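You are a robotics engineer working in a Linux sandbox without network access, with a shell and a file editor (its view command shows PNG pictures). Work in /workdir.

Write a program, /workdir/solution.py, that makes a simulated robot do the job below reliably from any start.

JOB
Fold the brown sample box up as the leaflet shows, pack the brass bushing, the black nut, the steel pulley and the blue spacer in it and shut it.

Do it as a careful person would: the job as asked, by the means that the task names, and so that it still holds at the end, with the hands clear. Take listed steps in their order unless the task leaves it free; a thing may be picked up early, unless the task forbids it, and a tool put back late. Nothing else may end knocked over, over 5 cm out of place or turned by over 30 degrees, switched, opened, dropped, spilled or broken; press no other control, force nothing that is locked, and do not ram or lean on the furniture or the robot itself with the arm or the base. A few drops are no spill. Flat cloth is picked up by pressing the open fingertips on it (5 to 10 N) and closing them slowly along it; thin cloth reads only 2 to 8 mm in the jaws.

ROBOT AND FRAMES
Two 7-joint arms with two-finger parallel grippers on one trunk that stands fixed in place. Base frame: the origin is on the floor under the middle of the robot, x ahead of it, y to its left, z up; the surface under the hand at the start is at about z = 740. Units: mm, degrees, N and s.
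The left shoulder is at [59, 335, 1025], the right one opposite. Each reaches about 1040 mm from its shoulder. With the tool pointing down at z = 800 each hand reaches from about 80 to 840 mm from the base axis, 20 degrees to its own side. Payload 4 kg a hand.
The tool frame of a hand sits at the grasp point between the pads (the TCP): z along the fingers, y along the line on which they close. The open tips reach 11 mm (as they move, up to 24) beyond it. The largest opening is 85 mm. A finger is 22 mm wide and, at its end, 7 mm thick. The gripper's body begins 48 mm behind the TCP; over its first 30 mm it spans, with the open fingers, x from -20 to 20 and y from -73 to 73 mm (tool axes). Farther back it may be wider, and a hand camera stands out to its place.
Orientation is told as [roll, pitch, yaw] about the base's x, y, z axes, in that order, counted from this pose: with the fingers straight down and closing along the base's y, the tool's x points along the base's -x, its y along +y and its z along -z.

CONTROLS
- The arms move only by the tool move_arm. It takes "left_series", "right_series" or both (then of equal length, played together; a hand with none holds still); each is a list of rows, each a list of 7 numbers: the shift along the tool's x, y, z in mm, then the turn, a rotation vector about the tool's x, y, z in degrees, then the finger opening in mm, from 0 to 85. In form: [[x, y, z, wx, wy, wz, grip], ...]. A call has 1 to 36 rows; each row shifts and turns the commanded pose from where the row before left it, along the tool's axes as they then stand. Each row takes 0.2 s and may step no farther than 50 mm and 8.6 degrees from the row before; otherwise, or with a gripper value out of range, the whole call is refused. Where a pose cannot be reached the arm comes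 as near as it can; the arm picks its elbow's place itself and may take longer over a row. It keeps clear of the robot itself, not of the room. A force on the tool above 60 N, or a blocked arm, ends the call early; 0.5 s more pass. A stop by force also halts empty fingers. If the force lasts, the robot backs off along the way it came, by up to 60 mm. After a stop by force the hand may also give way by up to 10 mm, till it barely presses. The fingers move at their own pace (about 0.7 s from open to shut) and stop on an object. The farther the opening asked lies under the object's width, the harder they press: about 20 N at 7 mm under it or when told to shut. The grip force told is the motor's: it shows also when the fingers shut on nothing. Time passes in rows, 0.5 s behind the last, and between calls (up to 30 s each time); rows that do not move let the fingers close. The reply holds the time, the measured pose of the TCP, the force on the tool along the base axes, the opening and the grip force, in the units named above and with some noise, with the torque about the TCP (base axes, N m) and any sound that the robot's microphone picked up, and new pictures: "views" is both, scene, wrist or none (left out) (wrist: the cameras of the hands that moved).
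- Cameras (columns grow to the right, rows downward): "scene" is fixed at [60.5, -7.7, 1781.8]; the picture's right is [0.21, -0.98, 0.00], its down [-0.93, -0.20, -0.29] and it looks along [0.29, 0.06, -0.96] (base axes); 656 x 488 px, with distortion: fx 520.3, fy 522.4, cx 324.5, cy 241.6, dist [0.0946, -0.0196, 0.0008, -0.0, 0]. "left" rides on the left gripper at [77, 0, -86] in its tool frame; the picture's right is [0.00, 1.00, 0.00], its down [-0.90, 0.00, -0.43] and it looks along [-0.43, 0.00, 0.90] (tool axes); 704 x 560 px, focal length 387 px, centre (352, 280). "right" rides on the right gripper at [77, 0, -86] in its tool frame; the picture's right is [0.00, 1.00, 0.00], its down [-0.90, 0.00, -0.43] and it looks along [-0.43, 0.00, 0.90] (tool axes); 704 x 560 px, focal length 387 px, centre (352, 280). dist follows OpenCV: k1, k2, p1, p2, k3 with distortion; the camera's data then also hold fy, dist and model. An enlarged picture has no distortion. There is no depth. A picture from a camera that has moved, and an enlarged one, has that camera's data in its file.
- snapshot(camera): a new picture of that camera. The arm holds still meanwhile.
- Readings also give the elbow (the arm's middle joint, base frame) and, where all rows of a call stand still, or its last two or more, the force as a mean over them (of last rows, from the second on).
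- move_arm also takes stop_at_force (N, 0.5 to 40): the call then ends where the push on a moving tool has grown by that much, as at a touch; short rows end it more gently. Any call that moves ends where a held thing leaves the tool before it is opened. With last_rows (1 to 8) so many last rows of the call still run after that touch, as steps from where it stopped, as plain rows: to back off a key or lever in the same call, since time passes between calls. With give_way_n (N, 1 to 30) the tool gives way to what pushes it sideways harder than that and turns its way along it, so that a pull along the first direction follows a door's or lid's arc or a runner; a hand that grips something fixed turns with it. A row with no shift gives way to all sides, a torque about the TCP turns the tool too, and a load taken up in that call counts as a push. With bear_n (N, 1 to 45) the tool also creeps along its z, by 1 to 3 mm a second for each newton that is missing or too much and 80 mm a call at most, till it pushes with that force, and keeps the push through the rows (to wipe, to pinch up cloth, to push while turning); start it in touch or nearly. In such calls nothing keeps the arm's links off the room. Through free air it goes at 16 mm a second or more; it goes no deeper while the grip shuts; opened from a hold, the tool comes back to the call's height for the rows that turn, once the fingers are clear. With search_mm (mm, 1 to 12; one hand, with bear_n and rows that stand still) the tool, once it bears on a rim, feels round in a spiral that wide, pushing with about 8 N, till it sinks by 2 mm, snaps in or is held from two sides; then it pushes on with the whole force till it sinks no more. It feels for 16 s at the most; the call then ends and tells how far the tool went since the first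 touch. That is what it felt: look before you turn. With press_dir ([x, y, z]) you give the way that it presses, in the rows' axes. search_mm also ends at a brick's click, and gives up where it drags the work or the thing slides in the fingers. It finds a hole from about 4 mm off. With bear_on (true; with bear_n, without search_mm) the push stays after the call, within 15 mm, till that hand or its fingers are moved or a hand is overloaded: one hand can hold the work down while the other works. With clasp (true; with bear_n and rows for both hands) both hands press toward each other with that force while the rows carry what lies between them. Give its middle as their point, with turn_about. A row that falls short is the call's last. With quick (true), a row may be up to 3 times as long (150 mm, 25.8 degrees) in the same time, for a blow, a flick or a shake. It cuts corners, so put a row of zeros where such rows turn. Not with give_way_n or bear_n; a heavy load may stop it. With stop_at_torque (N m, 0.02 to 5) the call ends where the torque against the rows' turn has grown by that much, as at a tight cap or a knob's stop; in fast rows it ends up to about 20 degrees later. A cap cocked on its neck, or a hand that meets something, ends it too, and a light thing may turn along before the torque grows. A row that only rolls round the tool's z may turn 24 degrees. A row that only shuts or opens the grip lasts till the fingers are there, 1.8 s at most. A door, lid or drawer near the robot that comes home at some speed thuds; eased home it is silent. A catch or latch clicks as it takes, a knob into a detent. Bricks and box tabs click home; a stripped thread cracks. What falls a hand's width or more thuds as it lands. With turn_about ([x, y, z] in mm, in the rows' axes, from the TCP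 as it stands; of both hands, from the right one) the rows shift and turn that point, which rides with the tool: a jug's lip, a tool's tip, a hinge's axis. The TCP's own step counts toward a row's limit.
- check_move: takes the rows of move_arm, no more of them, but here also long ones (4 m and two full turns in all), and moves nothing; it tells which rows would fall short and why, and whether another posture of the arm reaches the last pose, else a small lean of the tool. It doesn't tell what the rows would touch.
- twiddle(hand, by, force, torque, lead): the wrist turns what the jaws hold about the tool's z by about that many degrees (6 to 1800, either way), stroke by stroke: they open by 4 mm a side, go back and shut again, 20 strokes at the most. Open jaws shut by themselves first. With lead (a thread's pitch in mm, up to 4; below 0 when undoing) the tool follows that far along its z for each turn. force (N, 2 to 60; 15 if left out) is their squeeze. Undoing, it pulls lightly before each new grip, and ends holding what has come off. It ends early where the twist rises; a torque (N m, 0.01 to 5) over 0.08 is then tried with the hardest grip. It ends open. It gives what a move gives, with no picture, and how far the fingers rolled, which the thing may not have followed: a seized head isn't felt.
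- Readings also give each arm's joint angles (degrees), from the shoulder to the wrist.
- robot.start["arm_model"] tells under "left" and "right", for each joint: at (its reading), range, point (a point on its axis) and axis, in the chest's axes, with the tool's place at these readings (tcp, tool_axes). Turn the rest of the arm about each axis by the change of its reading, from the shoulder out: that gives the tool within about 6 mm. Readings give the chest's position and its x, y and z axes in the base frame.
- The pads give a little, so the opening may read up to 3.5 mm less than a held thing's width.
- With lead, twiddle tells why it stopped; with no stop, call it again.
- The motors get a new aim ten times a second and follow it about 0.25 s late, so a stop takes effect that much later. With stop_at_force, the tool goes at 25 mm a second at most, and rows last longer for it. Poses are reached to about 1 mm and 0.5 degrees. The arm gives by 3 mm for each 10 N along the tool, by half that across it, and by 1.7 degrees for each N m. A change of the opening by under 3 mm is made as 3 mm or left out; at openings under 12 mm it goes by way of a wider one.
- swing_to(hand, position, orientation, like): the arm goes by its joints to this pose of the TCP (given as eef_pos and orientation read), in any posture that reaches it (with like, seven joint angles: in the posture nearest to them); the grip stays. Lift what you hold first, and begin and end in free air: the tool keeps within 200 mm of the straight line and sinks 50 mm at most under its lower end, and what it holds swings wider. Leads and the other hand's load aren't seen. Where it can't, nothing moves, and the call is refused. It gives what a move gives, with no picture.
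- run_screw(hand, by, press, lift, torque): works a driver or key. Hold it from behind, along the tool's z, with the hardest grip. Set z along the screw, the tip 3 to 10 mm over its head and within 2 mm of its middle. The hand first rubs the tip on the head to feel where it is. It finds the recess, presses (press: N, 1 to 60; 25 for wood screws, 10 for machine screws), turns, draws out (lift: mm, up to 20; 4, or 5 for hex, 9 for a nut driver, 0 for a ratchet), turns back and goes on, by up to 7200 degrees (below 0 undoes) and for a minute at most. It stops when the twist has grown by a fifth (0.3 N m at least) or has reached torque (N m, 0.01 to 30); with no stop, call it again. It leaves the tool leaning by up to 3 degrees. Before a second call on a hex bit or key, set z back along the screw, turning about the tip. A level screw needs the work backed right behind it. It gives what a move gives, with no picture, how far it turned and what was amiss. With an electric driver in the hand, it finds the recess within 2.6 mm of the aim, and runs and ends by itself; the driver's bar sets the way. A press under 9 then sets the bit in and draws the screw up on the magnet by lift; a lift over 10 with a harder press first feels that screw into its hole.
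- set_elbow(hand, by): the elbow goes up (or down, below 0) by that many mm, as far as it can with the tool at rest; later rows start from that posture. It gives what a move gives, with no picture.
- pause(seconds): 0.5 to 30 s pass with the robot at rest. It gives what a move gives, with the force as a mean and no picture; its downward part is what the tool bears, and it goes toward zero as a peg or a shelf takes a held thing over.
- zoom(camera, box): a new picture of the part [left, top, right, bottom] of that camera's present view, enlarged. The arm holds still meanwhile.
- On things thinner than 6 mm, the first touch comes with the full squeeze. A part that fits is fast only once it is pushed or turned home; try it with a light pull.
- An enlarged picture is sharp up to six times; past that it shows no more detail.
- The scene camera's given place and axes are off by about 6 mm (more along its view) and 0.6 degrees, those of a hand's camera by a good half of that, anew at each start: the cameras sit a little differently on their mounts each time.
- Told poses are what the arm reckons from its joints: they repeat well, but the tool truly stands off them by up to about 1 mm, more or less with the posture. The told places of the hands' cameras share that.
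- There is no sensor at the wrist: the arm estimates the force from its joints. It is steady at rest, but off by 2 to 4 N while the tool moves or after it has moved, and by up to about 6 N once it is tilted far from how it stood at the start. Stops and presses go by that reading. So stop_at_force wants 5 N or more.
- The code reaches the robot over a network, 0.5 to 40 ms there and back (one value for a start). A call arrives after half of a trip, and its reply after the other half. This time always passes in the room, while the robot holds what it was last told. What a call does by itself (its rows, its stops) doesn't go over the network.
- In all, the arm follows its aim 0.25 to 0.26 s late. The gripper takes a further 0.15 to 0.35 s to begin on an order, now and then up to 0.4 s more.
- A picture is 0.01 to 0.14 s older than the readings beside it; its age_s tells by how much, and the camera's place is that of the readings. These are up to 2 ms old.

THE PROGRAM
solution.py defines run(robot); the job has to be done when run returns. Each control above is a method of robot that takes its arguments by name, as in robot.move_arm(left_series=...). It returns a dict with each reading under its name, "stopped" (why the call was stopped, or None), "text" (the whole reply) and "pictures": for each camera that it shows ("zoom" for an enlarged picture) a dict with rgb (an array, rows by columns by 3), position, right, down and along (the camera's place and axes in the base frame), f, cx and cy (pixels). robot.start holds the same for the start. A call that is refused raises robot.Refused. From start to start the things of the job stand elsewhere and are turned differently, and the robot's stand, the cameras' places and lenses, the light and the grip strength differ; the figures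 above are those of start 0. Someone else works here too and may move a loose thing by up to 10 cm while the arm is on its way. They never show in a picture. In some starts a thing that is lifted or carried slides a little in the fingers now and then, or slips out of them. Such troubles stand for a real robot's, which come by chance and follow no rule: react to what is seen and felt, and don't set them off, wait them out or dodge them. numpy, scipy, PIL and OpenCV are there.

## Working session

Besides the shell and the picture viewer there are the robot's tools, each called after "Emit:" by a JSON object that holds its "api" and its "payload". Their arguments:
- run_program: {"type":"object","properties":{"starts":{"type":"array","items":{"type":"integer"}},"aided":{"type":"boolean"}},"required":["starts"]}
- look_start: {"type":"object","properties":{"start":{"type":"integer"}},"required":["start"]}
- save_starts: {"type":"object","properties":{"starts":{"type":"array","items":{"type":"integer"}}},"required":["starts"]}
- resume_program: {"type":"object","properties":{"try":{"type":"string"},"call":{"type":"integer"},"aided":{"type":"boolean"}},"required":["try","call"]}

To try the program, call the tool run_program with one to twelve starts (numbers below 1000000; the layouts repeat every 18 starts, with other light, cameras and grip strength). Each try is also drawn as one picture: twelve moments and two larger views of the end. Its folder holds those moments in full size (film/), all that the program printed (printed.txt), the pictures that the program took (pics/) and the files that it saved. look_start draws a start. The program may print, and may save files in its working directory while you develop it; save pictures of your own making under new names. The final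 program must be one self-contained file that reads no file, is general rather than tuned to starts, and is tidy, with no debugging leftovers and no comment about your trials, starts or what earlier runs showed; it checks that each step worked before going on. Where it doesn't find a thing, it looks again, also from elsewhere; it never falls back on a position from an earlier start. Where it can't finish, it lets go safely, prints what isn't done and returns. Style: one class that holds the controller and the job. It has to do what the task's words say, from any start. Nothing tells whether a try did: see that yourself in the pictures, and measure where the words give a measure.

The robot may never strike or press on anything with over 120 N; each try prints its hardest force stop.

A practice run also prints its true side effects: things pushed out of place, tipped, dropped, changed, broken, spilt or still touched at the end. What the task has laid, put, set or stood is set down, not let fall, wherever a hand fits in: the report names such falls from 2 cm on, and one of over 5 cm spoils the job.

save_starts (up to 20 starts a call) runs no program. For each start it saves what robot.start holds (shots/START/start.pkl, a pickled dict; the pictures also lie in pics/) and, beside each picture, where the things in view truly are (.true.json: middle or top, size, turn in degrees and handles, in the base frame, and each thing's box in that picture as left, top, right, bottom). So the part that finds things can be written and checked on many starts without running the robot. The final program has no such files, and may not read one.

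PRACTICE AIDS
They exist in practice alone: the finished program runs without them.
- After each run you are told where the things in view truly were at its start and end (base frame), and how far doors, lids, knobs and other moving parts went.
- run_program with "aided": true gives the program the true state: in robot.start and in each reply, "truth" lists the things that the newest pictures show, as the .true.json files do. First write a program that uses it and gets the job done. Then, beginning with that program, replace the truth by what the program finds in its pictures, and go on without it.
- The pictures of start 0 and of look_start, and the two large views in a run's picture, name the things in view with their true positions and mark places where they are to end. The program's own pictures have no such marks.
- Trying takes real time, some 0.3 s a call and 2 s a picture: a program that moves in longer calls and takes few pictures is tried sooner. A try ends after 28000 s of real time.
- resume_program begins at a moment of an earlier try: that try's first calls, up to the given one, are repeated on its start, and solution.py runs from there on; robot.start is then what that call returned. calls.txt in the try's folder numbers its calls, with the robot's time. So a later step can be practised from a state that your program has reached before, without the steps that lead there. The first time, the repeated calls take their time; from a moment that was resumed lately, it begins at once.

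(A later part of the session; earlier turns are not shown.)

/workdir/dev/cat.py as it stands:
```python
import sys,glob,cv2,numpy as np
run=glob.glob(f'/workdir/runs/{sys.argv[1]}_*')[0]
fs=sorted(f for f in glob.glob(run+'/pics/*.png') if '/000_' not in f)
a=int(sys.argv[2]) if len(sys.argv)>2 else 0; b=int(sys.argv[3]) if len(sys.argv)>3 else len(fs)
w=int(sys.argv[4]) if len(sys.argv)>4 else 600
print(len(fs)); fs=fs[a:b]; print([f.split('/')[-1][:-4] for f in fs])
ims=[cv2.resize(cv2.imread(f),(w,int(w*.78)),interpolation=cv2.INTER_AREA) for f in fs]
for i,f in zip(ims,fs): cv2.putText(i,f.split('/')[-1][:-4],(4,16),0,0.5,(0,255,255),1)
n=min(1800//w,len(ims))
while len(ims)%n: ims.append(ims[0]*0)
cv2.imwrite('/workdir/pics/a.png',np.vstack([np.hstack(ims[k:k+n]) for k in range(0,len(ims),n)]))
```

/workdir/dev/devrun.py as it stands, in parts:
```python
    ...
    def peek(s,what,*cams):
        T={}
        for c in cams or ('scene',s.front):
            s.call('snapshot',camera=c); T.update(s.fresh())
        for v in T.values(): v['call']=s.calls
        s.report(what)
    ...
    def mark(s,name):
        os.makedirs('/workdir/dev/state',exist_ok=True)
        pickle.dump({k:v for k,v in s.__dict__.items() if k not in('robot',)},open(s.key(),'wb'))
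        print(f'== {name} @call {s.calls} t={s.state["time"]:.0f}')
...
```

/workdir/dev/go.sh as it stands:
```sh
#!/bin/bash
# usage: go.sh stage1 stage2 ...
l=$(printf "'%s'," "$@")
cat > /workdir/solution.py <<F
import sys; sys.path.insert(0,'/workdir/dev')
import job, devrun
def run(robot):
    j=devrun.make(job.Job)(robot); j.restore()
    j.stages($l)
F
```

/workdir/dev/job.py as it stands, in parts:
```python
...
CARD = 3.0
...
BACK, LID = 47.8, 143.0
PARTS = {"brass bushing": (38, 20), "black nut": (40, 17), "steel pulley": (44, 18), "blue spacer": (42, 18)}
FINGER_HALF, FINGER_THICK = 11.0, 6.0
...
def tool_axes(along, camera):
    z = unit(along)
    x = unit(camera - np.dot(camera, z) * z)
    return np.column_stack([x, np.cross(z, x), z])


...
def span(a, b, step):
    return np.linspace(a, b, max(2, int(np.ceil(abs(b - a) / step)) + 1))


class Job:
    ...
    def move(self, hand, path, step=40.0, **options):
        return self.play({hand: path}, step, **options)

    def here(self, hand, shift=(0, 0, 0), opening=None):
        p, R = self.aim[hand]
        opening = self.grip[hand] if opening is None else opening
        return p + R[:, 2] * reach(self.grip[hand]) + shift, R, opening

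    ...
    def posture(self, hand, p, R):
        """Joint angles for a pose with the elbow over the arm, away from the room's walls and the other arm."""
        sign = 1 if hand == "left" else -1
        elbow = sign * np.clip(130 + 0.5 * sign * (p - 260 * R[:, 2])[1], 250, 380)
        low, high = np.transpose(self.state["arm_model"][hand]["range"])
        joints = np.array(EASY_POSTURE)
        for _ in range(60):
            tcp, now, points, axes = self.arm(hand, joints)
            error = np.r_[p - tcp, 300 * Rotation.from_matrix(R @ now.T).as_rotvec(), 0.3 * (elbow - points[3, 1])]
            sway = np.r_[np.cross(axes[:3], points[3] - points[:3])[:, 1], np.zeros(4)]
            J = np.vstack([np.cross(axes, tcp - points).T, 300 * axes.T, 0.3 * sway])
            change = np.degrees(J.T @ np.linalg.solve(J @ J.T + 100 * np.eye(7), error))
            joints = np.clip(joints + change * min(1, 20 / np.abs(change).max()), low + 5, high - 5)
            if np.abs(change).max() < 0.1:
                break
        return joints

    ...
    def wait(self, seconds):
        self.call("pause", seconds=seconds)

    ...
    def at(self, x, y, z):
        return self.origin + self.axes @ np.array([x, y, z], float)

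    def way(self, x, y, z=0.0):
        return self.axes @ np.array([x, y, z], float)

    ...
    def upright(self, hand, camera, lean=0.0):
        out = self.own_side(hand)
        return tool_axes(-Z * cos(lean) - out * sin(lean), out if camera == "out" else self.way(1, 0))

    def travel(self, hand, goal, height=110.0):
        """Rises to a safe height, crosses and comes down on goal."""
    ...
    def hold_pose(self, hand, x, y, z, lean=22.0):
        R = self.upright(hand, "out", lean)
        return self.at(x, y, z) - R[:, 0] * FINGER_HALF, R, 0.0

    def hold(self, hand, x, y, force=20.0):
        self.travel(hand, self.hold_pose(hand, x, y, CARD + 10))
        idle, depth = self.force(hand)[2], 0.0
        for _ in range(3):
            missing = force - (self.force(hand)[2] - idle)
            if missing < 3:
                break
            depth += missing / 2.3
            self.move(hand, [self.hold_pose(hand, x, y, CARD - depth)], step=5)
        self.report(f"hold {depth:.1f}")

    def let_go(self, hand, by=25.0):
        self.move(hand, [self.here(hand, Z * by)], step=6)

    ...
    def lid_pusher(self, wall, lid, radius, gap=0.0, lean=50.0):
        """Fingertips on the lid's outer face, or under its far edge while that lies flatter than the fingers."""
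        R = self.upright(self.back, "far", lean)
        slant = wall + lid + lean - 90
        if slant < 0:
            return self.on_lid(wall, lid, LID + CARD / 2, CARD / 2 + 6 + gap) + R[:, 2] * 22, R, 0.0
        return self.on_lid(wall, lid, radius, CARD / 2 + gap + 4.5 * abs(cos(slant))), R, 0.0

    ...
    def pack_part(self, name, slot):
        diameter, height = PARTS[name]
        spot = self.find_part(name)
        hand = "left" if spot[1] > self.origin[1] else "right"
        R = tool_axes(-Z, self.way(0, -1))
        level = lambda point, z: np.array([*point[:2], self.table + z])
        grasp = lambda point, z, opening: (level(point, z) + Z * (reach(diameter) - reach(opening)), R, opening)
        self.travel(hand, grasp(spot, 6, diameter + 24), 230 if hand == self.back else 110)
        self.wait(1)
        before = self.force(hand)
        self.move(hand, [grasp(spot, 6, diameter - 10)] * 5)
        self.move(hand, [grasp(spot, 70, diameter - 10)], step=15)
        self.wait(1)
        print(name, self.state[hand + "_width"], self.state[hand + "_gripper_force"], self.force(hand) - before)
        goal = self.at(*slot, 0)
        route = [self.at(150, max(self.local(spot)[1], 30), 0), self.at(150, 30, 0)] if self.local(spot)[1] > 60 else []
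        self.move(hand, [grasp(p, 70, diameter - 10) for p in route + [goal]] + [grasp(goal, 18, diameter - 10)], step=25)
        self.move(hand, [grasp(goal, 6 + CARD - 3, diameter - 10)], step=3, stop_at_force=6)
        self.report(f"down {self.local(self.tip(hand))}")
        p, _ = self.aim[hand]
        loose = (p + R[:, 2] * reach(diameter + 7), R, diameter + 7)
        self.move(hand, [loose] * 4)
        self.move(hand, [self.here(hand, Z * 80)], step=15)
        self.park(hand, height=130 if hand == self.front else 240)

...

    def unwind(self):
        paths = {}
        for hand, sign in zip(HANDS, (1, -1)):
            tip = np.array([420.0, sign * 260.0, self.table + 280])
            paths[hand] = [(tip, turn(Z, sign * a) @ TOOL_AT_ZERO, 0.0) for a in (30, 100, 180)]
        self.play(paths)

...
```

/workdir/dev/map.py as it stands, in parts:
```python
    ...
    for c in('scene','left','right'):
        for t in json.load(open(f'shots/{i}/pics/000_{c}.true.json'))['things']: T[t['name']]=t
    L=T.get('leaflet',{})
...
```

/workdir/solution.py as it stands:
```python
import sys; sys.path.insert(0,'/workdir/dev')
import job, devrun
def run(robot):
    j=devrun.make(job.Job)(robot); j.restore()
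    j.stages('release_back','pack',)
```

View /workdir/pics/a.png

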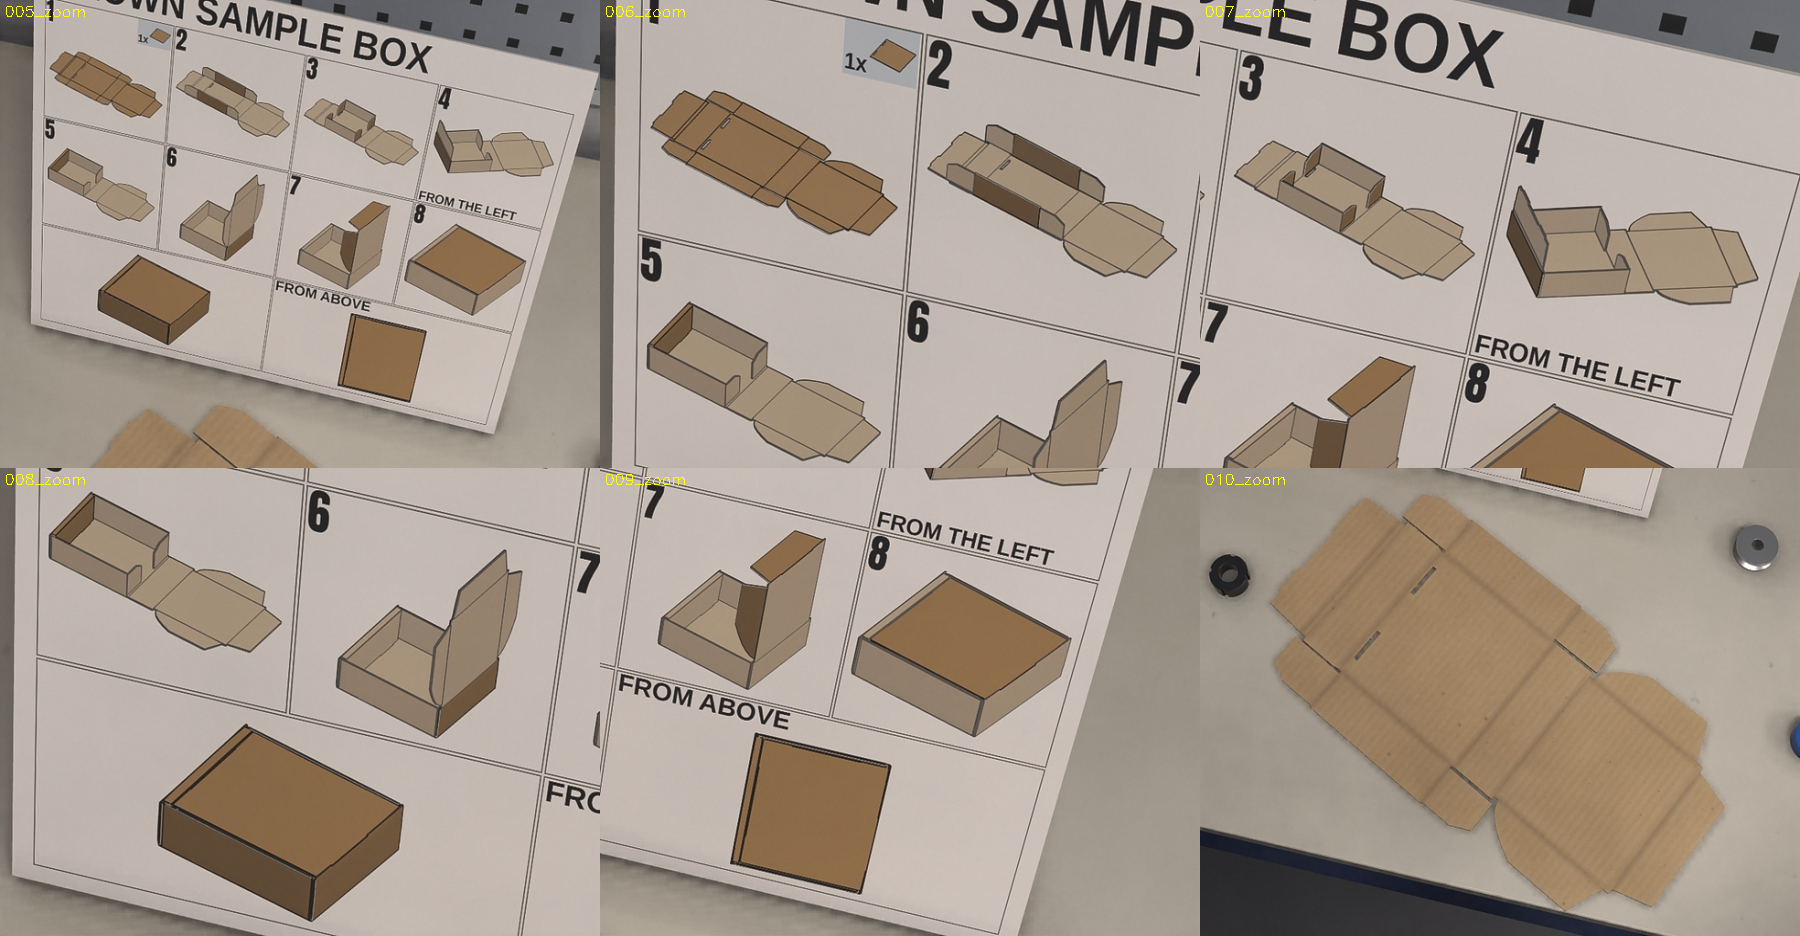

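```bash
cd /workdir; cat > /tmp/t.py <<'E'
import pickle,json,cv2,numpy as np,glob,sys
tiles={}
for f in glob.glob('runs/0*/pics/*.true.json')+glob.glob('shots/*/pics/*.true.json'):
    if 'scene' in f: continue
    d=json.load(open(f))
    for t in (d if isinstance(d,list) else d.get('things')):
        if t['name'] in('brass bushing','black nut','steel pulley','blue spacer') and 'box' in t:
            b=t['box']
            if b[0]>3 and b[1]>3 and b[2]<700 and b[3]<450: tiles.setdefault(t['name'],[]).append((b[2]-b[0],f,b))
rows=[]
for n,v in tiles.items():
    v.sort(reverse=True); r=[]
    for w,f,b in v[:7]:
        im=cv2.imread(f.replace('.true.json','.png')); c=((b[0]+b[2])//2,(b[1]+b[3])//2); h=int(w*.75)
        r.append(cv2.resize(cv2.getRectSubPix(im,(2*h,2*h),c),(150,150),interpolation=cv2.INTER_CUBIC))
    while len(r)<7: r.append(r[0]*0)
    rows.append(np.hstack(r))
cv2.imwrite('pics/a.png',np.vstack(rows))
sys.path.insert(0,'dev'); from job import *
np.set_printoptions(precision=0,suppress=True)
class R: start=pickle.load(open('shots/12/start.pkl','rb'))
j=Job(R)
for cam in (Y,X,-Y,-X):
  for p in ([294,-296,990],[400,-359,990],[590,-100,830],[440,30,830],[240,-200,800]):
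    p=np.array(p,float); A=tool_axes(-Z,cam); q=j.posture('right',p,A); t,_,pts,_=j.arm('right',q)
    print(cam,p,q,np.linalg.norm(t-p).round(),pts[3])
E
python3 /tmp/t.py
```

```text
[0. 1. 0.] [ 294. -296.  990.] [146.   9. 149. 124.  -5.  64.  95.] 0.0 [  13. -278. 1440.]
[0. 1. 0.] [ 400. -359.  990.] [ 23.   9.  33. 109.  -5.  64. 101.] 0.0 [ 123. -310. 1440.]
[0. 1. 0.] [ 590. -100.  830.] [ 16.  49. -15.  74.  13.  59.  58.] 0.0 [ 366. -250. 1302.]
[0. 1. 0.] [440.  30. 830.] [ 15.  54. -54.  86.  47.  64.  11.] 0.0 [ 390. -250. 1273.]
[0. 1. 0.] [ 240. -200.  800.] [ 35.  21.  -1. 140.   2.  13.  53.] 63.0 [ 185. -250. 1418.]
[1. 0. 0.] [ 294. -296.  990.] [-55.  -9. -53. 122.  -8.  64.   5.] 0.0 [  13. -278. 1440.]
[1. 0. 0.] [ 400. -359.  990.] [ 23.   9.  33. 109.  -5.  64.  12.] 0.0 [ 123. -309. 1440.]
[1. 0. 0.] [ 590. -100.  830.] [ 16.  49. -15.  74.  13.  59. -32.] 0.0 [ 366. -250. 1302.]
[1. 0. 0.] [440.  30. 830.] [ 15.  54. -54.  86.  47.  64. -79.] 0.0 [ 390. -250. 1274.]
[1. 0. 0.] [ 240. -200.  800.] [ 35.  21.  -1. 140.   2.  13. -37.] 63.0 [ 185. -250. 1418.]
[-0. -1. -0.] [ 294. -296.  990.] [146.   9. 149. 124.  -5.  64. -85.] 0.0 [  13. -278. 1440.]
[-0. -1. -0.] [ 400. -359.  990.] [ 23.   9.  33. 109.  -5.  64. -78.] 0.0 [ 123. -309. 1440.]
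[-0. -1. -0.] [ 590. -100.  830.] [  16.   49.  -15.   74.   13.   59. -122.] 0.0 [ 366. -250. 1302.]
[-0. -1. -0.] [440.  30. 830.] [  15.   54.  -54.   86.   47.   64. -169.] 0.0 [ 390. -250. 1274.]
[-0. -1. -0.] [ 240. -200.  800.] [  35.   21.   -1.  140.    2.   13. -127.] 64.0 [ 185. -250. 1418.]
[-1. -0. -0.] [ 294. -296.  990.] [ 146.    9.  148.  124.   -5.   64. -170.] 0.0 [  13. -278. 1440.]
[-1. -0. -0.] [ 400. -359.  990.] [  23.    9.   33.  109.   -5.   64. -168.] 0.0 [ 123. -309. 1440.]
[-1. -0. -0.] [ 590. -100.  830.] [  16.   49.  -13.   74.   12.   58. -170.] 0.0 [ 364. -247. 1303.]
[-1. -0. -0.] [440.  30. 830.] [  17.   52.  -48.   87.   42.   61. -170.] 1.0 [ 375. -241. 1289.]
[-1. -0. -0.] [ 240. -200.  800.] [  42.   20.    5.  140.    0.   14. -170.] 61.0 [ 173. -235. 1419.]
```

View /workdir/pics/a.png

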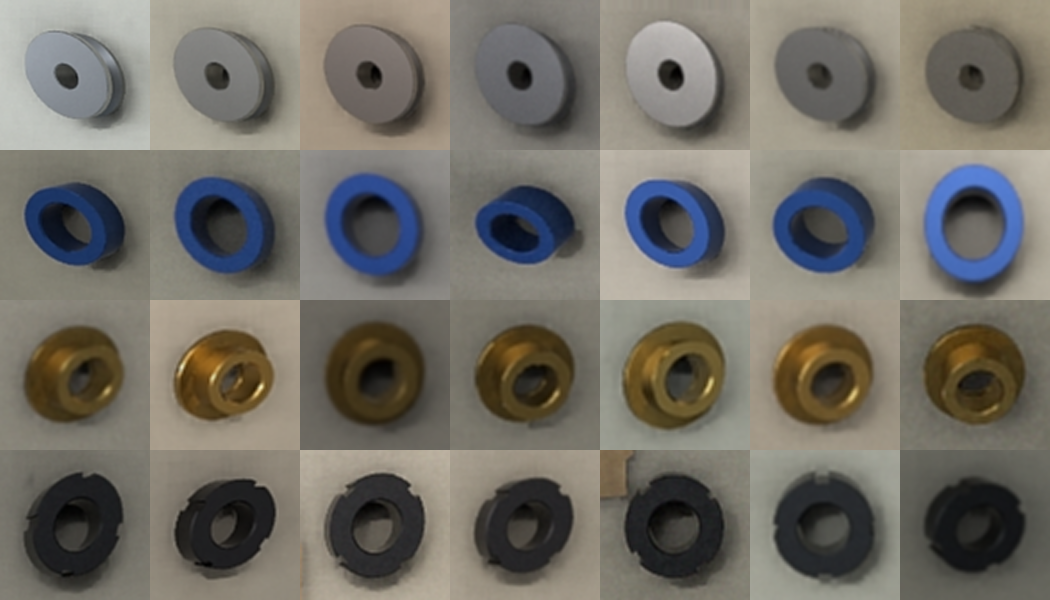

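```bash
cd /workdir; python3 - <<'E'
s=open('dev/job.py').read()
a=s.index("            error = np.r_[p - tcp"); b=s.index("            joints = np.clip(joints + change")
s=s[:a]+'''            error = np.r_[p - tcp, 300 * Rotation.from_matrix(R @ now.T).as_rotvec(),
                          0.1 * (elbow - points[3, 1]), -10 * np.radians(joints[[0, 2]])]
            sway = np.r_[np.cross(axes[:3], points[3] - points[:3])[:, 1], np.zeros(4)]
            J = np.vstack([np.cross(axes, tcp - points).T, 300 * axes.T, 0.1 * sway, 10 * np.eye(7)[[0, 2]]])
            change = np.degrees(np.linalg.solve(J.T @ J + 100 * np.eye(7), J.T @ error))
'''+s[b:]
s=s.replace('"brass bushing": (38, 20)','"brass bushing": (26, 20)')
s=s.replace("diameter - 10)","0.0)")
open('dev/job.py','w').write(s)
E
sed -i 's/for cam in (Y,X,-Y,-X)/for cam in (Y,)/' /tmp/t.py; python3 /tmp/t.py
python3 - <<'E'
s=open('/workdir/dev/job.py').read()
a=s.index("    def unwind(self")
s=s[:a]+'''    def shut_test(self):
        hand = self.back
        self.hold(self.front, 0, -75, 12, 51, 20)
        self.travel(hand, self.lid_pusher(35, 8, 170, 10, 65), 240)
        self.move(hand, [self.lid_pusher(40, 8, 120, 0, 55)] + [self.lid_pusher(a, 8, np.interp(a, [50, 75], [120, 70]), 0, 55) for a in span(40, 90, 4)], step=12)
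        for a, b in ((8, 30), (30, 45), (45, 55)):
            self.move(hand, [self.lid_pusher(90, l, 70 + l / 5, 0, np.interp(l, [8, 50], [55, 30])) for l in span(a, b, 3)], step=12)
            self.peek(f"lid {b}", "scene", self.front, hand)
        self.mark("half")

'''+s[a:]
s=s.replace("def hold(self, hand, x, y, force=20.0):","def hold(self, hand, x, y, force=20.0, z=CARD, lean=22.0):")
s=s.replace("self.hold_pose(hand, x, y, CARD + 10))","self.hold_pose(hand, x, y, z + 10, lean))").replace("self.hold_pose(hand, x, y, CARD - depth)]","self.hold_pose(hand, x, y, z - depth, lean)]")
open('/workdir/dev/job.py','w').write(s)
E
dev/go.sh pack shut_test
```

```text
[0. 1. 0.] [ 294. -296.  990.] [ -4.  -6. -10. 123.  -1.  63.  84.] 0.0 [  17. -333. 1443.]
[0. 1. 0.] [ 400. -359.  990.] [  1.   8.   7. 109.  -1.  63.  96.] 0.0 [ 120. -334. 1441.]
[0. 1. 0.] [ 590. -100.  830.] [ 17.  49. -13.  74.  11.  58.  59.] 0.0 [ 364. -245. 1303.]
[0. 1. 0.] [440.  30. 830.] [ 23.  47. -35.  87.  31.  56.  23.] 0.0 [ 344. -215. 1313.]
[0. 1. 0.] [ 240. -200.  800.] [ 26.  21. -11. 140.  17.  14.  36.] 60.0 [ 199. -267. 1417.]
```

Emit:
{"api": "resume_program", "payload": {"try": "043_start12", "call": 319, "aided": true}}

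```text
start 12: the program ran to its end; ended at 808 s after 80 calls; force stops 0; side effects: sample box roll is still touched; sample box lid is still touched; sample box flap is still touched; picture: runs/044_start12/film.png
truly, at the start (base frame, mm): brown sample box middle [414.0, 45.0, 741.0], turned -178.0 degrees; brass bushing middle [615.0, 244.0, 750.0], turned 145.0 degrees; brown sample box inside top [414.0, 43.0, 743.0], turned -178.0 degrees; black nut middle [607.0, 132.0, 748.0], turned -98.0 degrees; steel pulley middle [294.0, -296.0, 749.0], turned -67.0 degrees; blue spacer middle [400.0, -359.0, 749.0], turned 98.0 degrees; brown sample box lid flap middle [422.0, -242.0, 741.0], turned to 0.0 degrees (shut 90.0, open 0.0); brown sample box left front ear middle [517.0, 150.0, 741.0], turned to -0.0 degrees (shut 90.0, open 0.0); brown sample box left lid wing middle [515.0, -152.0, 741.0], turned to 0.0 degrees (shut 90.0, open 0.0); brown sample box lid middle [419.0, -151.0, 741.0], turned to 0.0 degrees (shut 90.0, open 0.0); brown sample box inner wall middle [410.0, 200.0, 741.0], turned to 0.0 degrees (shut 90.0, open 0.0); brown sample box wall top middle [411.0, 173.0, 741.0], turned to -0.0 degrees (shut 90.0, open 0.0); brown sample box front wall middle [411.0, 146.0, 741.0], turned to -0.0 degrees (shut 90.0, open 0.0); brown sample box right lid wing middle [324.0, -157.0, 741.0], turned to 0.0 degrees (shut 90.0, open 0.0); brown sample box left side middle [520.0, 48.0, 741.0], turned to -0.0 degrees (shut 90.0, open 0.0); brown sample box back wall middle [417.0, -56.0, 741.0], turned to -0.0 degrees (shut 90.0, open 0.0)
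truly, at the end (base frame, mm): brown sample box middle [440.0, 54.0, 741.0], turned -178.0 degrees; brass bushing middle [410.0, 79.0, 753.0], turned 145.0 degrees; black nut middle [470.0, 82.0, 751.0], turned -99.0 degrees; steel pulley middle [410.0, 22.0, 752.0], turned -68.0 degrees; blue spacer middle [472.0, 25.0, 752.0], turned 98.0 degrees; brown sample box wall top middle [438.0, 127.0, 790.0], turned to 81.5 degrees (shut 90.0, open 0.0); brown sample box lid middle [441.0, 34.0, 833.0], turned to 51.5 degrees (shut 90.0, open 0.0); brown sample box inner wall middle [438.0, 123.0, 767.0], turned to 97.6 degrees (shut 90.0, open 0.0); brown sample box lid flap middle [439.0, 106.0, 865.0], turned to 77.3 degrees (shut 90.0, open 0.0); brown sample box front wall middle [438.0, 130.0, 766.0], turned to 89.4 degrees (shut 90.0, open 0.0); brown sample box right lid wing middle [365.0, 45.0, 821.0], turned to 95.0 degrees (shut 90.0, open 0.0); brown sample box left lid wing middle [516.0, 50.0, 821.0], turned to 94.3 degrees (shut 90.0, open 0.0); brown sample box back wall middle [443.0, -23.0, 766.0], turned to 90.7 degrees (shut 90.0, open 0.0); brown sample box right back ear middle [388.0, -19.0, 765.0], turned to 95.7 degrees (shut 90.0, open 0.0); brown sample box left back ear middle [498.0, -16.0, 766.0], turned to 93.4 degrees (shut 90.0, open 0.0); brown sample box left side middle [522.0, 56.0, 766.0], turned to 88.8 degrees (shut 90.0, open 0.0)
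truly, parts that move: brown sample box lid flap turns from 90 (shut) to 0 (open) degrees: 0 at the start, 0 to 77.7 on the way, 77.3 at the end; brown sample box left front ear turns from 90 (shut) to 0 (open) degrees: -0 at the start, -0 to 89.6 on the way, 89.6 at the end; brown sample box left lid wing turns from 90 (shut) to 0 (open) degrees: 0 at the start, 0 to 94.3 on the way, 94.3 at the end; brown sample box lid turns from 90 (shut) to 0 (open) degrees: 0 at the start, 0 to 51.5 on the way, 51.5 at the end; brown sample box inner wall turns from 90 (shut) to 0 (open) degrees: 0 at the start, 0 to 97.6 on the way, 97.6 at the end; brown sample box wall top turns from 90 (shut) to 0 (open) degrees: -0 at the start, -0 to 81.5 on the way, 81.5 at the end; brown sample box front wall turns from 90 (shut) to 0 (open) degrees: -0 at the start, -0 to 89.5 on the way, 89.4 at the end; brown sample box right lid wing turns from 90 (shut) to 0 (open) degrees: 0 at the start, 0 to 95.1 on the way, 95 at the end
== pack @call 319 t=651
brass bushing 25.5 23.6 [-2.1  0.3 -2.7]
328 down [-29.5 -26.3   8.7]:  box[ 0.  -0.3  0.7] t0 b[0 4 4]
black nut 39.3 23.9 [-1.7  1.4 -1.1]
342 down [ 30.4 -26.2   7.1]:  box[ 0.  -0.3  0.7] t0 b[0 4 4]
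  !swing 349 right sag 7 dev [46.4 26.9  7.9] err 1.2 t 3.6 [ -2.6  -5.6  -9.3 123.5  -1.2  61.8  86. ]
steel pulley 43.2 24.1 [ 1.4  0.2 -2.8]
357 down [-30.7  30.3   6.5]:  box[ 0.  -0.3  0.7] t0 
blue spacer 41.7 23.8 [ 0.2  1.7 -2.1]
371 down [31.7 29.5  6.7]:  box[ 0.  -0.3  0.7] t0 
379 seen:  box[-0.3 -0.4  0.7] t0 
== shut_test @call 379 t=783
383 hold 5.2:  box[-0.3 -0.4  0.7] t0 f[-2  0 13]
  !swing 385 right sag 38 dev [65.7 19.8 38.5] err 0.7 t 4.1 [-10.2  35.5  18.7 108.1 -60.2  92.5  61.3]
391 lid 30: bw=91 lid=29 box[-0.3 -0.4  0.7] t0 f[-2  0 13] b[-3  3  5]
395 lid 45: lid=44 box[-0.3 -0.4  0.7] t0 f[-2  0 13] b[0 2 4]
399 lid 55: Lbe=93 lid=52 box[-0.3 -0.4  0.7] t0 f[-2  1 12] b[-1 -4 10]
== half @call 399 t=808
== end @call 399 t=808
```

```bash
cd /workdir; python3 - <<'E'
s=open('/workdir/dev/job.py').read()
a=s.index("    def shut_test(self"); b=s.index("    def unwind(self")
s=s[:a]+'''    def closing(self, lid):
        return self.lid_pusher(90, lid, 70 + lid / 4, 0, np.interp(lid, [8, 50], [55, 30]))

    def shut_half(self):
        hand = self.back
        self.hold(self.front, 0, -75, 12, 51, 20)
        self.travel(hand, self.lid_pusher(35, 8, 170, 10, 65), 240)
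        self.move(hand, [self.lid_pusher(40, 8, 120, 0, 55)] + [self.lid_pusher(a, 8, np.interp(a, [50, 75], [120, 70]), 0, 55) for a in span(40, 90, 4)], step=12)
        self.move(hand, [self.closing(l) for l in span(8, 40, 3)], step=12)
        self.peek("lid 40", "scene", hand)

    def shut_test(self):
        hand = self.back
        R = self.upright(self.front, "out", 6)
        guide = lambda y, z=54.0: (self.at(0, y, z) + R[:, 0] * FINGER_HALF, R, 0.0)
        self.let_go(self.front, 12)
        self.move(self.front, [self.here(self.front, self.way(0, -40)), guide(-100)], step=15)
        self.move(hand, [self.closing(l) for l in span(40, 66, 3)], step=12)
        self.peek("lid 66", "scene", hand)
        self.move(self.front, [guide(-65.5)], step=4)
        self.peek("guided", "scene", hand)
        for a, b in ((66, 72), (72, 77)):
            self.move(hand, [self.closing(l) for l in span(a, b, 1.5)], step=12)
            self.peek(f"lid {b}", "scene", hand)
        self.move(self.front, [guide(-100)], step=6)
        self.peek("guide off", "scene", hand, self.front)
        for a, b in ((77, 85), (85, 90), (90, 93)):
            self.move(hand, [self.closing(l) for l in span(a, b, 1.5)], step=12)
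            self.peek(f"lid {b}", "scene", hand)
        self.wait(6)
        self.mark("pressed")
        self.move(hand, [self.closing(l) for l in span(90, 40, 3)], step=12)
        self.peek("released", "scene", hand, self.front)
        self.wait(10)
        self.peek("later", "scene")

'''+s[b:]
open('/workdir/dev/job.py','w').write(s)
E
dev/go.sh shut_half shut_test
```

```text
(no output)
```

Emit:
{"api": "resume_program", "payload": {"try": "044_start12", "call": 379, "aided": true}}

```text
start 12: the program ran to its end; ended at 843 s after 45 calls; force stops 0; side effects: none; picture: runs/045_start12/film.png
truly, at the start (base frame, mm): brown sample box middle [414.0, 45.0, 741.0], turned -178.0 degrees; brass bushing middle [615.0, 244.0, 750.0], turned 145.0 degrees; brown sample box inside top [414.0, 43.0, 743.0], turned -178.0 degrees; black nut middle [607.0, 132.0, 748.0], turned -98.0 degrees; steel pulley middle [294.0, -296.0, 749.0], turned -67.0 degrees; blue spacer middle [400.0, -359.0, 749.0], turned 98.0 degrees; brown sample box lid flap middle [422.0, -242.0, 741.0], turned to 0.0 degrees (shut 90.0, open 0.0); brown sample box left front ear middle [517.0, 150.0, 741.0], turned to -0.0 degrees (shut 90.0, open 0.0); brown sample box left lid wing middle [515.0, -152.0, 741.0], turned to 0.0 degrees (shut 90.0, open 0.0); brown sample box lid middle [419.0, -151.0, 741.0], turned to 0.0 degrees (shut 90.0, open 0.0); brown sample box inner wall middle [410.0, 200.0, 741.0], turned to 0.0 degrees (shut 90.0, open 0.0); brown sample box wall top middle [411.0, 173.0, 741.0], turned to -0.0 degrees (shut 90.0, open 0.0); brown sample box front wall middle [411.0, 146.0, 741.0], turned to -0.0 degrees (shut 90.0, open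 0.0); brown sample box right lid wing middle [324.0, -157.0, 741.0], turned to 0.0 degrees (shut 90.0, open 0.0); brown sample box left side middle [520.0, 48.0, 741.0], turned to -0.0 degrees (shut 90.0, open 0.0); brown sample box back wall middle [417.0, -56.0, 741.0], turned to -0.0 degrees (shut 90.0, open 0.0)
truly, at the end (base frame, mm): brown sample box middle [440.0, 54.0, 741.0], turned -178.0 degrees; brown sample box wall top middle [438.0, 127.0, 790.0], turned to 81.4 degrees (shut 90.0, open 0.0); brown sample box front wall middle [438.0, 130.0, 766.0], turned to 89.5 degrees (shut 90.0, open 0.0); brown sample box inner wall middle [438.0, 123.0, 767.0], turned to 97.6 degrees (shut 90.0, open 0.0); brown sample box lid flap middle [438.0, 119.0, 770.0], turned to 87.4 degrees (shut 90.0, open 0.0); brown sample box left front ear middle [490.0, 129.0, 766.0], turned to 89.6 degrees (shut 90.0, open 0.0); brown sample box lid middle [441.0, 47.0, 790.0], turned to 92.3 degrees (shut 90.0, open 0.0); brown sample box back wall middle [443.0, -24.0, 766.0], turned to 87.5 degrees (shut 90.0, open 0.0); brown sample box left back ear middle [497.0, -18.0, 766.0], turned to 89.9 degrees (shut 90.0, open 0.0); brown sample box right lid wing middle [365.0, 47.0, 772.0], turned to 95.0 degrees (shut 90.0, open 0.0); brown sample box left lid wing middle [516.0, 52.0, 771.0], turned to 94.3 degrees (shut 90.0, open 0.0); brown sample box right side middle [359.0, 51.0, 766.0], turned to 89.9 degrees (shut 90.0, open 0.0); brown sample box left side middle [522.0, 56.0, 766.0], turned to 89.5 degrees (shut 90.0, open 0.0); leaflet middle [747.0, -17.0, 873.0], turned -91.0 degrees
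truly, parts that move: brown sample box lid flap turns from 90 (shut) to 0 (open) degrees: 0 at the start, 0 to 103.3 on the way, 87.4 at the end; brown sample box left front ear turns from 90 (shut) to 0 (open) degrees: -0 at the start, -0 to 90.2 on the way, 89.6 at the end; brown sample box left lid wing turns from 90 (shut) to 0 (open) degrees: 0 at the start, 0 to 94.3 on the way, 94.3 at the end; brown sample box lid turns from 90 (shut) to 0 (open) degrees: 0 at the start, 0 to 92.3 on the way, 92.3 at the end; brown sample box inner wall turns from 90 (shut) to 0 (open) degrees: 0 at the start, 0 to 97.6 on the way, 97.6 at the end; brown sample box wall top turns from 90 (shut) to 0 (open) degrees: -0 at the start, -0 to 81.4 on the way, 81.4 at the end; brown sample box front wall turns from 90 (shut) to 0 (open) degrees: -0 at the start, -0 to 90 on the way, 89.5 at the end; brown sample box right lid wing turns from 90 (shut) to 0 (open) degrees: 0 at the start, 0 to 95.1 on the way, 95 at the end
== shut_half @call 379 t=783
383 hold 5.2:  box[-0.3 -0.4  0.7] t0 f[-3  1 13]
  !swing 385 right sag 39 dev [65.9 20.  38.7] err 0.9 t 4.0 [-10.3  35.6  18.6 108.  -60.3  92.7  61.5]
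390 lid 40: bw=91 lid=39 box[-0.3 -0.4  0.7] t0 f[-3  1 13] b[-1  3  6]
== shut_test @call 390 t=805
395 lid 66: lid=66 box[-0.3 -0.4  0.7] t0 b[-2  2  6]
398 guided: flap=99 box[-0.3 -0.4  0.7] t0 b[-2  2  7]
401 lid 72: lid=71 flap=103 box[-0.3 -0.4  0.7] t0 b[-2  1  6]
404 lid 77: lid=76 box[-0.3 -0.4  0.7] t0 b[-1  3  6]
408 guide off: flap=97 box[-0.3 -0.4  0.7] t0 b[0 3 6]
411 lid 85: lid=85 flap=94 box[-0.3 -0.4  0.7] t0 b[-2  2  5]
414 lid 90: lid=90 flap=91 box[-0.3 -0.4  0.7] t0 b[-2  3  5]
417 lid 93: lid=92 flap=88 box[-0.3 -0.4  0.7] t0 b[0 3 5]
== pressed @call 418 t=829
422 released: bw=88 box[-0.3 -0.4  0.7] t0 b[-1  3  4]
424 later:  box[-0.3 -0.4  0.7] t0 b[-1  4  4]
== end @call 424 t=843
```

```bash
cd /workdir
cp dev/job.py dev/job_v1.py; python3 dev/cat.py 045 4 40 440
```

```text
24
['461_right', '463_scene', '464_right', '466_scene', '467_right', '469_scene', '470_right', '472_scene', '473_right', '474_left', '476_scene', '477_right', '479_scene', '480_right', '482_scene', '483_right', '486_scene', '487_right', '488_left', '490_scene']
```

View /workdir/pics/a.png

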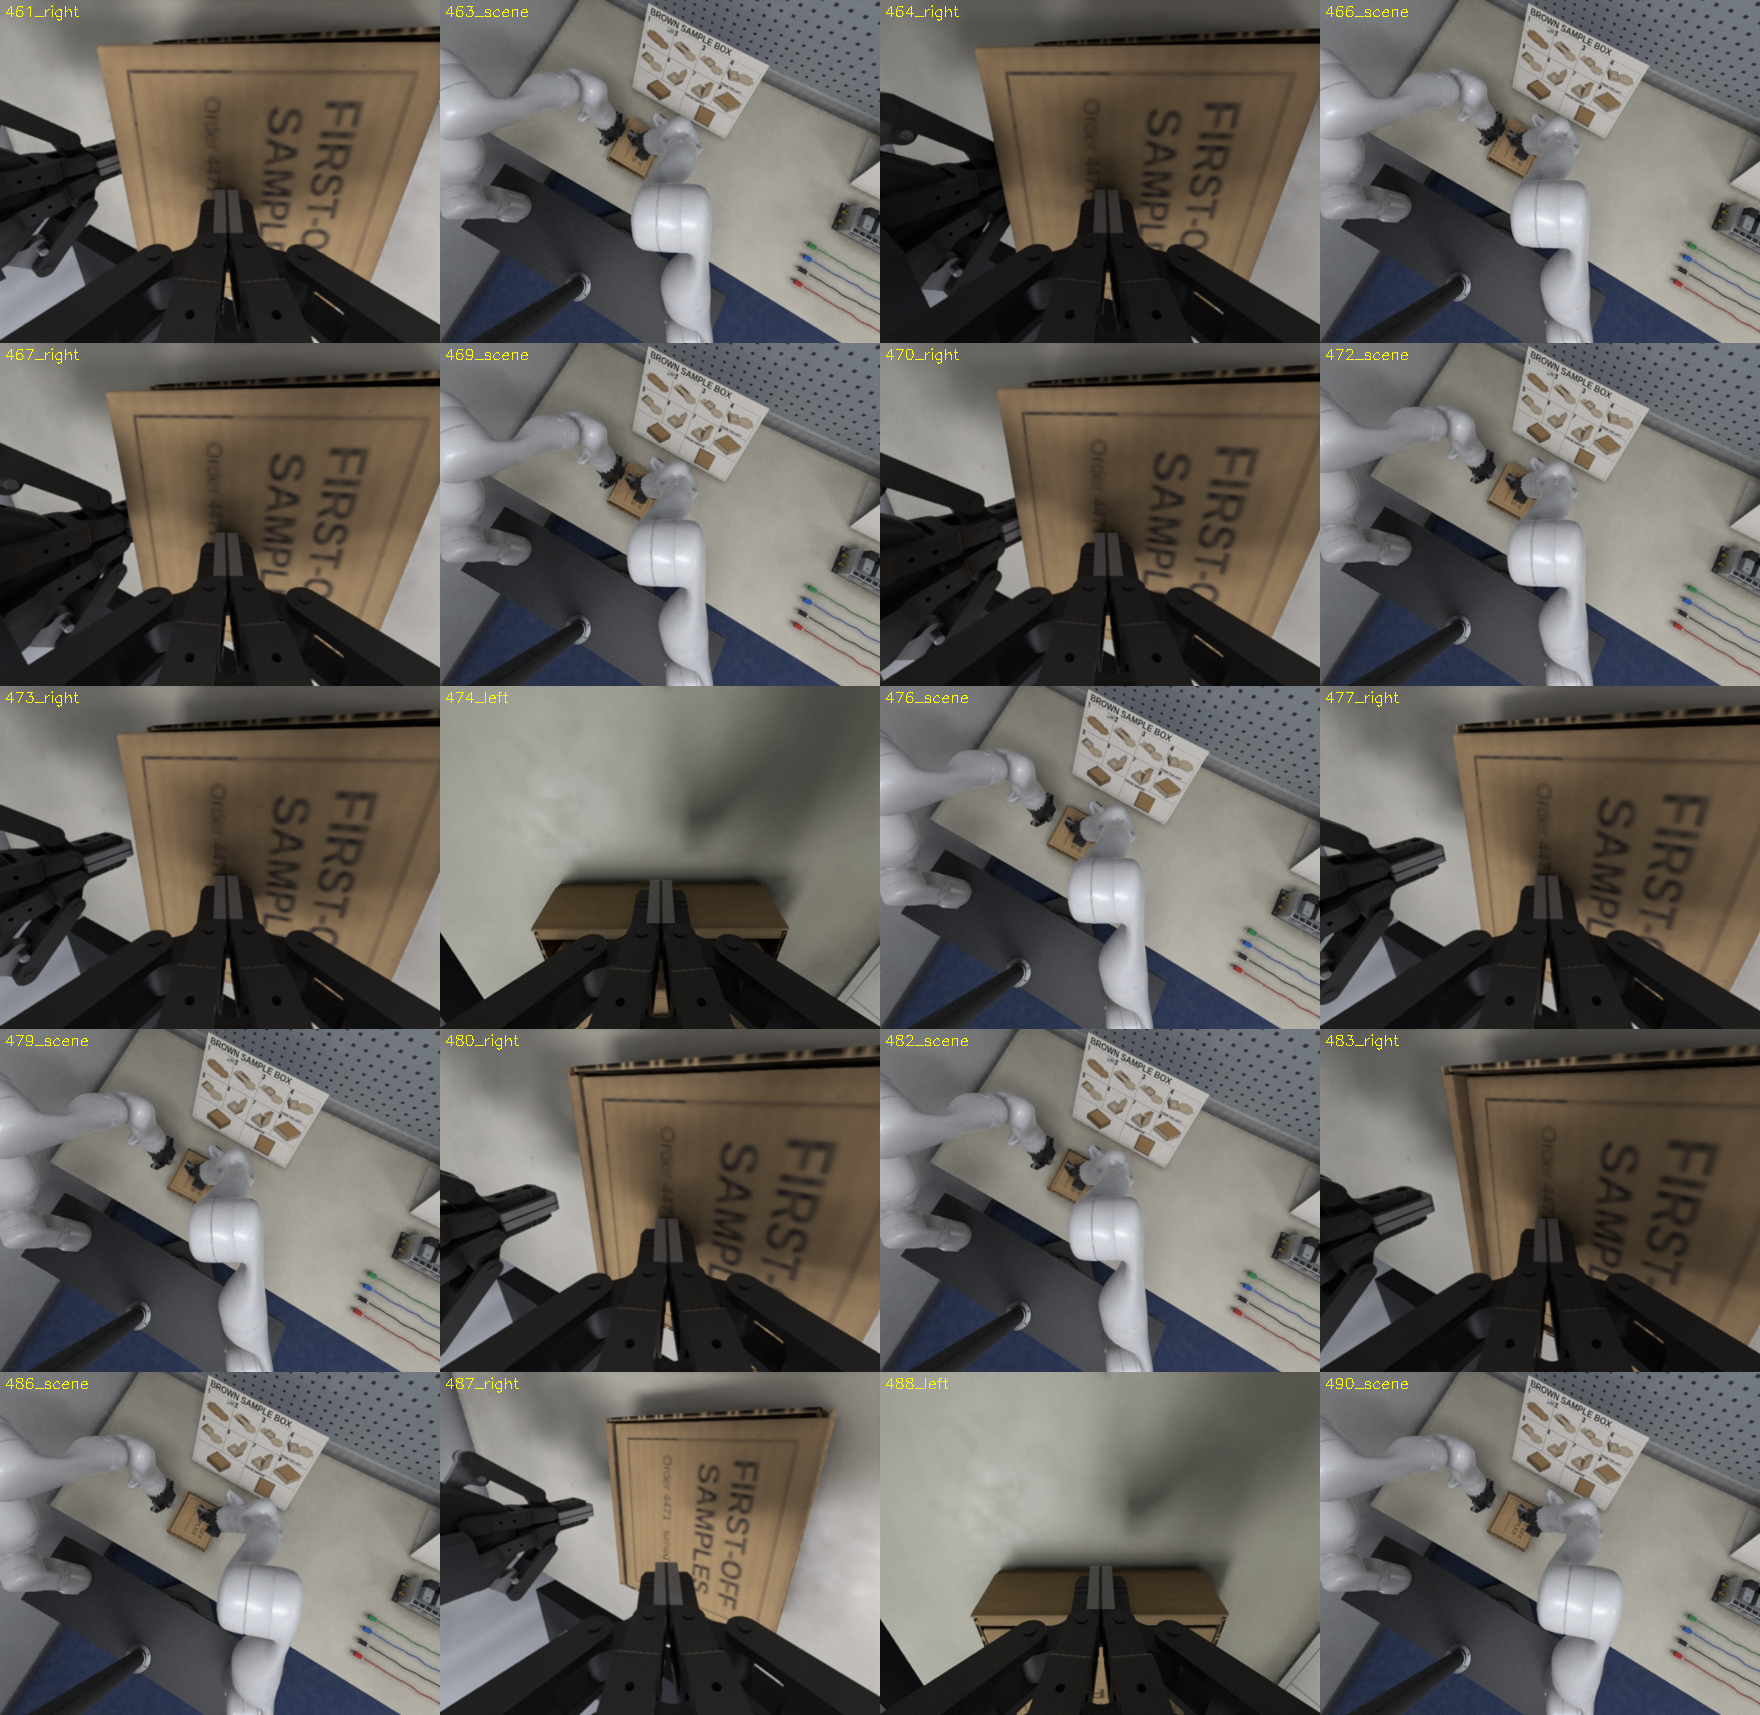

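```bash
cd /workdir
cat dev/map.py | head -30; python3 - <<'E'
import json,glob,numpy as np
for s in range(18):
    T={}
    for f in glob.glob(f'/workdir/shots/{s}/pics/*.true.json'):
        d=json.load(open(f))
        for t in (d if isinstance(d,list) else d.get('things')): T[t['name']]=t
    b=T['brown sample box']; l=T.get('leaflet')
    print(s,b['centre'][:2],b['yaw'],'leaf',l and (l['centre'][:2],l['yaw'],l['size']),[T[n]['centre'][:2] if n in T else None for n in('brass bushing','black nut','steel pulley','blue spacer')], [n for n in T if 'sample' not in n and n not in('leaflet','brass bushing','black nut','steel pulley','blue spacer')])
E
```

```text
import sys; sys.path.insert(0,'dev')
from lib import *
import json
tiles=[]
for i in range(18):
    s=pickle.load(open(f'shots/{i}/start.pkl','rb'))
    T={}
    for c in('scene','left','right'):
        for t in json.load(open(f'shots/{i}/pics/000_{c}.true.json'))['things']: T[t['name']]=t
    L=T.get('leaflet',{})
    print(i,L.get('centre'),L.get('yaw'),s['left_eef_pos'],s['left_orientation'][2],s['right_eef_pos'],s['right_orientation'][2],s['pictures']['scene']['position'],s['pictures']['scene']['f'], [k for k in T if 'sample' not in k and k not in('leaflet','brass bushing','black nut','steel pulley','blue spacer')][:2])
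    im=ortho(s['pictures']['scene'],[0,0,740],-Y,-X,(-900,700),(-1000,-50),3.3)[...,::-1].copy()
    for v in range(200,1000,200):
        y=int((1000-v)/3.3); cv2.line(im,(0,y),(im.shape[1],y),(0,0,255),1)
    for v in range(-600,900,300):
        x=int((900-v)/3.3); cv2.line(im,(x,0),(x,im.shape[0]),(0,0,255),1)
    cv2.putText(im,str(i),(5,25),0,0.8,(0,255,255),2)
    tiles.append(im)
tiles+= [tiles[0]*0]*2
cv2.imwrite('pics/a.png',np.vstack([np.hstack(tiles[k*4:k*4+4]) for k in range(5)]))
0 [398.0, 67.0] 153.0 leaf ([690.0, 98.0], -92.0, [420.0, 193.0, 265.0]) [[356.0, 457.0], [428.0, 307.0], [579.0, -226.0], [393.0, -310.0]] []
1 [494.0, 105.0] -177.0 leaf None [[532.0, 311.0], [417.0, 313.0], [374.0, -336.0], [512.0, -312.0]] []
2 [401.0, -33.0] 172.0 leaf ([656.0, 48.0], -89.0, [420.0, 193.0, 265.0]) [[296.0, 250.0], [458.0, 258.0], [514.0, -327.0], [470.0, -452.0]] []
3 [385.0, 141.0] 5.0 leaf None [[518.0, 502.0], [575.0, 376.0], [382.0, -255.0], [620.0, 88.0]] []
4 [392.0, 86.0] -158.0 leaf None [[513.0, 325.0], [653.0, 338.0], [331.0, -243.0], [578.0, -343.0]] []
5 [501.0, 57.0] -144.0 leaf None [[489.0, 419.0], [564.0, 343.0], [558.0, -265.0], [637.0, -320.0]] []
6 [369.0, 33.0] 159.0 leaf ([734.0, 22.0], -89.0, [420.0, 193.0, 265.0]) [[355.0, 335.0], [504.0, 312.0], [564.0, -93.0], [462.0, -271.0]] []
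7 [492.0, 53.0] 176.0 leaf None [[339.0, 261.0], [549.0, 292.0], [474.0, -336.0], [635.0, -339.0]] []
8 [383.0, -41.0] 168.0 leaf None [[578.0, 299.0], [385.0, 273.0], [467.0, -482.0], [349.0, -436.0]] []
9 [495.0, 18.0] 49.0 leaf None [[448.0, 400.0], [613.0, 204.0], [462.0, -340.0], [394.0, -164.0]] []
10 [541.0, 52.0] -173.0 leaf None [[525.0, 303.0], [615.0, 303.0], [457.0, -292.0], [495.0, -366.0]] []
11 [490.0, 133.0] 162.0 leaf None [[351.0, 317.0], [551.0, 367.0], [437.0, -312.0], [580.0, -280.0]] []
12 [414.0, 45.0] -178.0 leaf None [[615.0, 244.0], [607.0, 132.0], [294.0, -296.0], [400.0, -359.0]] []
13 [380.0, 199.0] -178.0 leaf None [[550.0, 431.0], [462.0, 398.0], [243.0, -234.0], [453.0, -282.0]] []
14 [499.0, -65.0] 17.0 leaf None [[579.0, 277.0], [429.0, 333.0], [613.0, -265.0], [750.0, -359.0]] []
15 [482.0, 12.0] -179.0 leaf ([721.0, 32.0], -84.0, [420.0, 193.0, 265.0]) [[529.0, 275.0], [406.0, 284.0], [311.0, -339.0], [532.0, -352.0]] []
16 [407.0, -123.0] -144.0 leaf None [[519.0, 238.0], [451.0, 287.0], [512.0, -468.0], [324.0, -360.0]] []
17 [509.0, -28.0] -5.0 leaf None [[431.0, 341.0], [720.0, 322.0], [591.0, -392.0], [752.0, -218.0]] []
```

```bash
cd /workdir; python3 dev/map.py | cut -c1-110
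```

```text
0 [690.0, 98.0, 873.0] -92.0 [490.7, 233.0, 1068.1] 0.0 [449.7, -95.5, 1067.3] 0.0 [  60.5   -7.7 1781.8] 520.
1 None None [488.0, 238.3, 992.8] 0.1 [494.8, -224.4, 1046.2] 0.0 [  23.  -389.8 1604.9] 604.6 []
2 [656.0, 48.0, 873.0] -89.0 [447.7, 104.6, 1058.2] -0.1 [539.2, -320.4, 999.0] 0.0 [ 138.9 -798.7 1408.6] 598
3 None None [472.3, 412.0, 1004.0] -0.1 [457.0, -47.2, 982.5] -0.1 [ 167.3  107.2 1764.4] 571.7 []
4 None None [544.3, 277.6, 998.0] 0.0 [448.2, -100.9, 1041.0] 0.1 [ -411.7 -1133.1  1792.2] 646.6 []
5 None None [499.3, 215.3, 1031.2] 0.1 [444.2, -119.2, 1056.8] 0.0 [  325.3 -1013.   1571.6] 646.6 []
6 [734.0, 22.0, 873.0] -89.0 [499.5, 305.6, 1003.4] 0.1 [511.1, -185.8, 1048.6] 0.0 [ 193.  -672.2 1365.8] 546
7 None None [415.2, 197.9, 1076.9] 0.0 [494.3, -226.4, 1015.2] 0.0 [  111.7 -1149.6  1235. ] 646.6 []
8 None None [454.2, 72.4, 1030.3] 0.0 [545.0, -353.7, 1006.5] 0.1 [  21.3   33.6 2151.1] 646.6 []
9 None None [486.3, 242.2, 1015.2] 0.0 [513.9, -176.8, 1033.7] 0.0 [-460.  -875.8 1986.9] 646.6 []
10 None None [434.0, 151.8, 1060.8] 0.0 [490.0, -236.1, 1060.8] 0.0 [ 270.1  493.  1578.6] 646.6 []
11 None None [470.7, 271.8, 1012.7] 0.0 [519.8, -157.5, 974.1] 0.0 [ 204.1   18.5 1720.1] 560.3 []
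12 None None [496.2, 222.8, 1033.0] 0.2 [472.5, -269.6, 1016.5] 0.1 [ 229.6 -159.5 1745.3] 399.6 []
13 None None [495.3, 384.3, 979.7] -0.1 [458.6, -36.0, 989.7] 0.1 [  89.3 -644.1 1371.6] 605.2 []
14 None None [428.3, 168.2, 1075.8] 0.1 [425.7, -173.7, 1073.0] 0.0 [  146.6 -1051.3  1623.5] 646.6 []
15 [721.0, 32.0, 873.0] -84.0 [514.5, 175.2, 1007.8] 0.0 [488.4, -239.0, 1020.6] 0.0 [ 213.4 -722.2 1398.4] 49
16 None None [524.4, 141.0, 1025.7] 0.0 [513.3, -439.4, 1016.1] -0.1 [ 192.4   23.7 1783. ] 553.1 []
17 None None [496.3, 222.3, 1037.4] 0.0 [497.0, -220.7, 990.4] 0.0 [ 206.  -198.5 2180.5] 646.6 []
```

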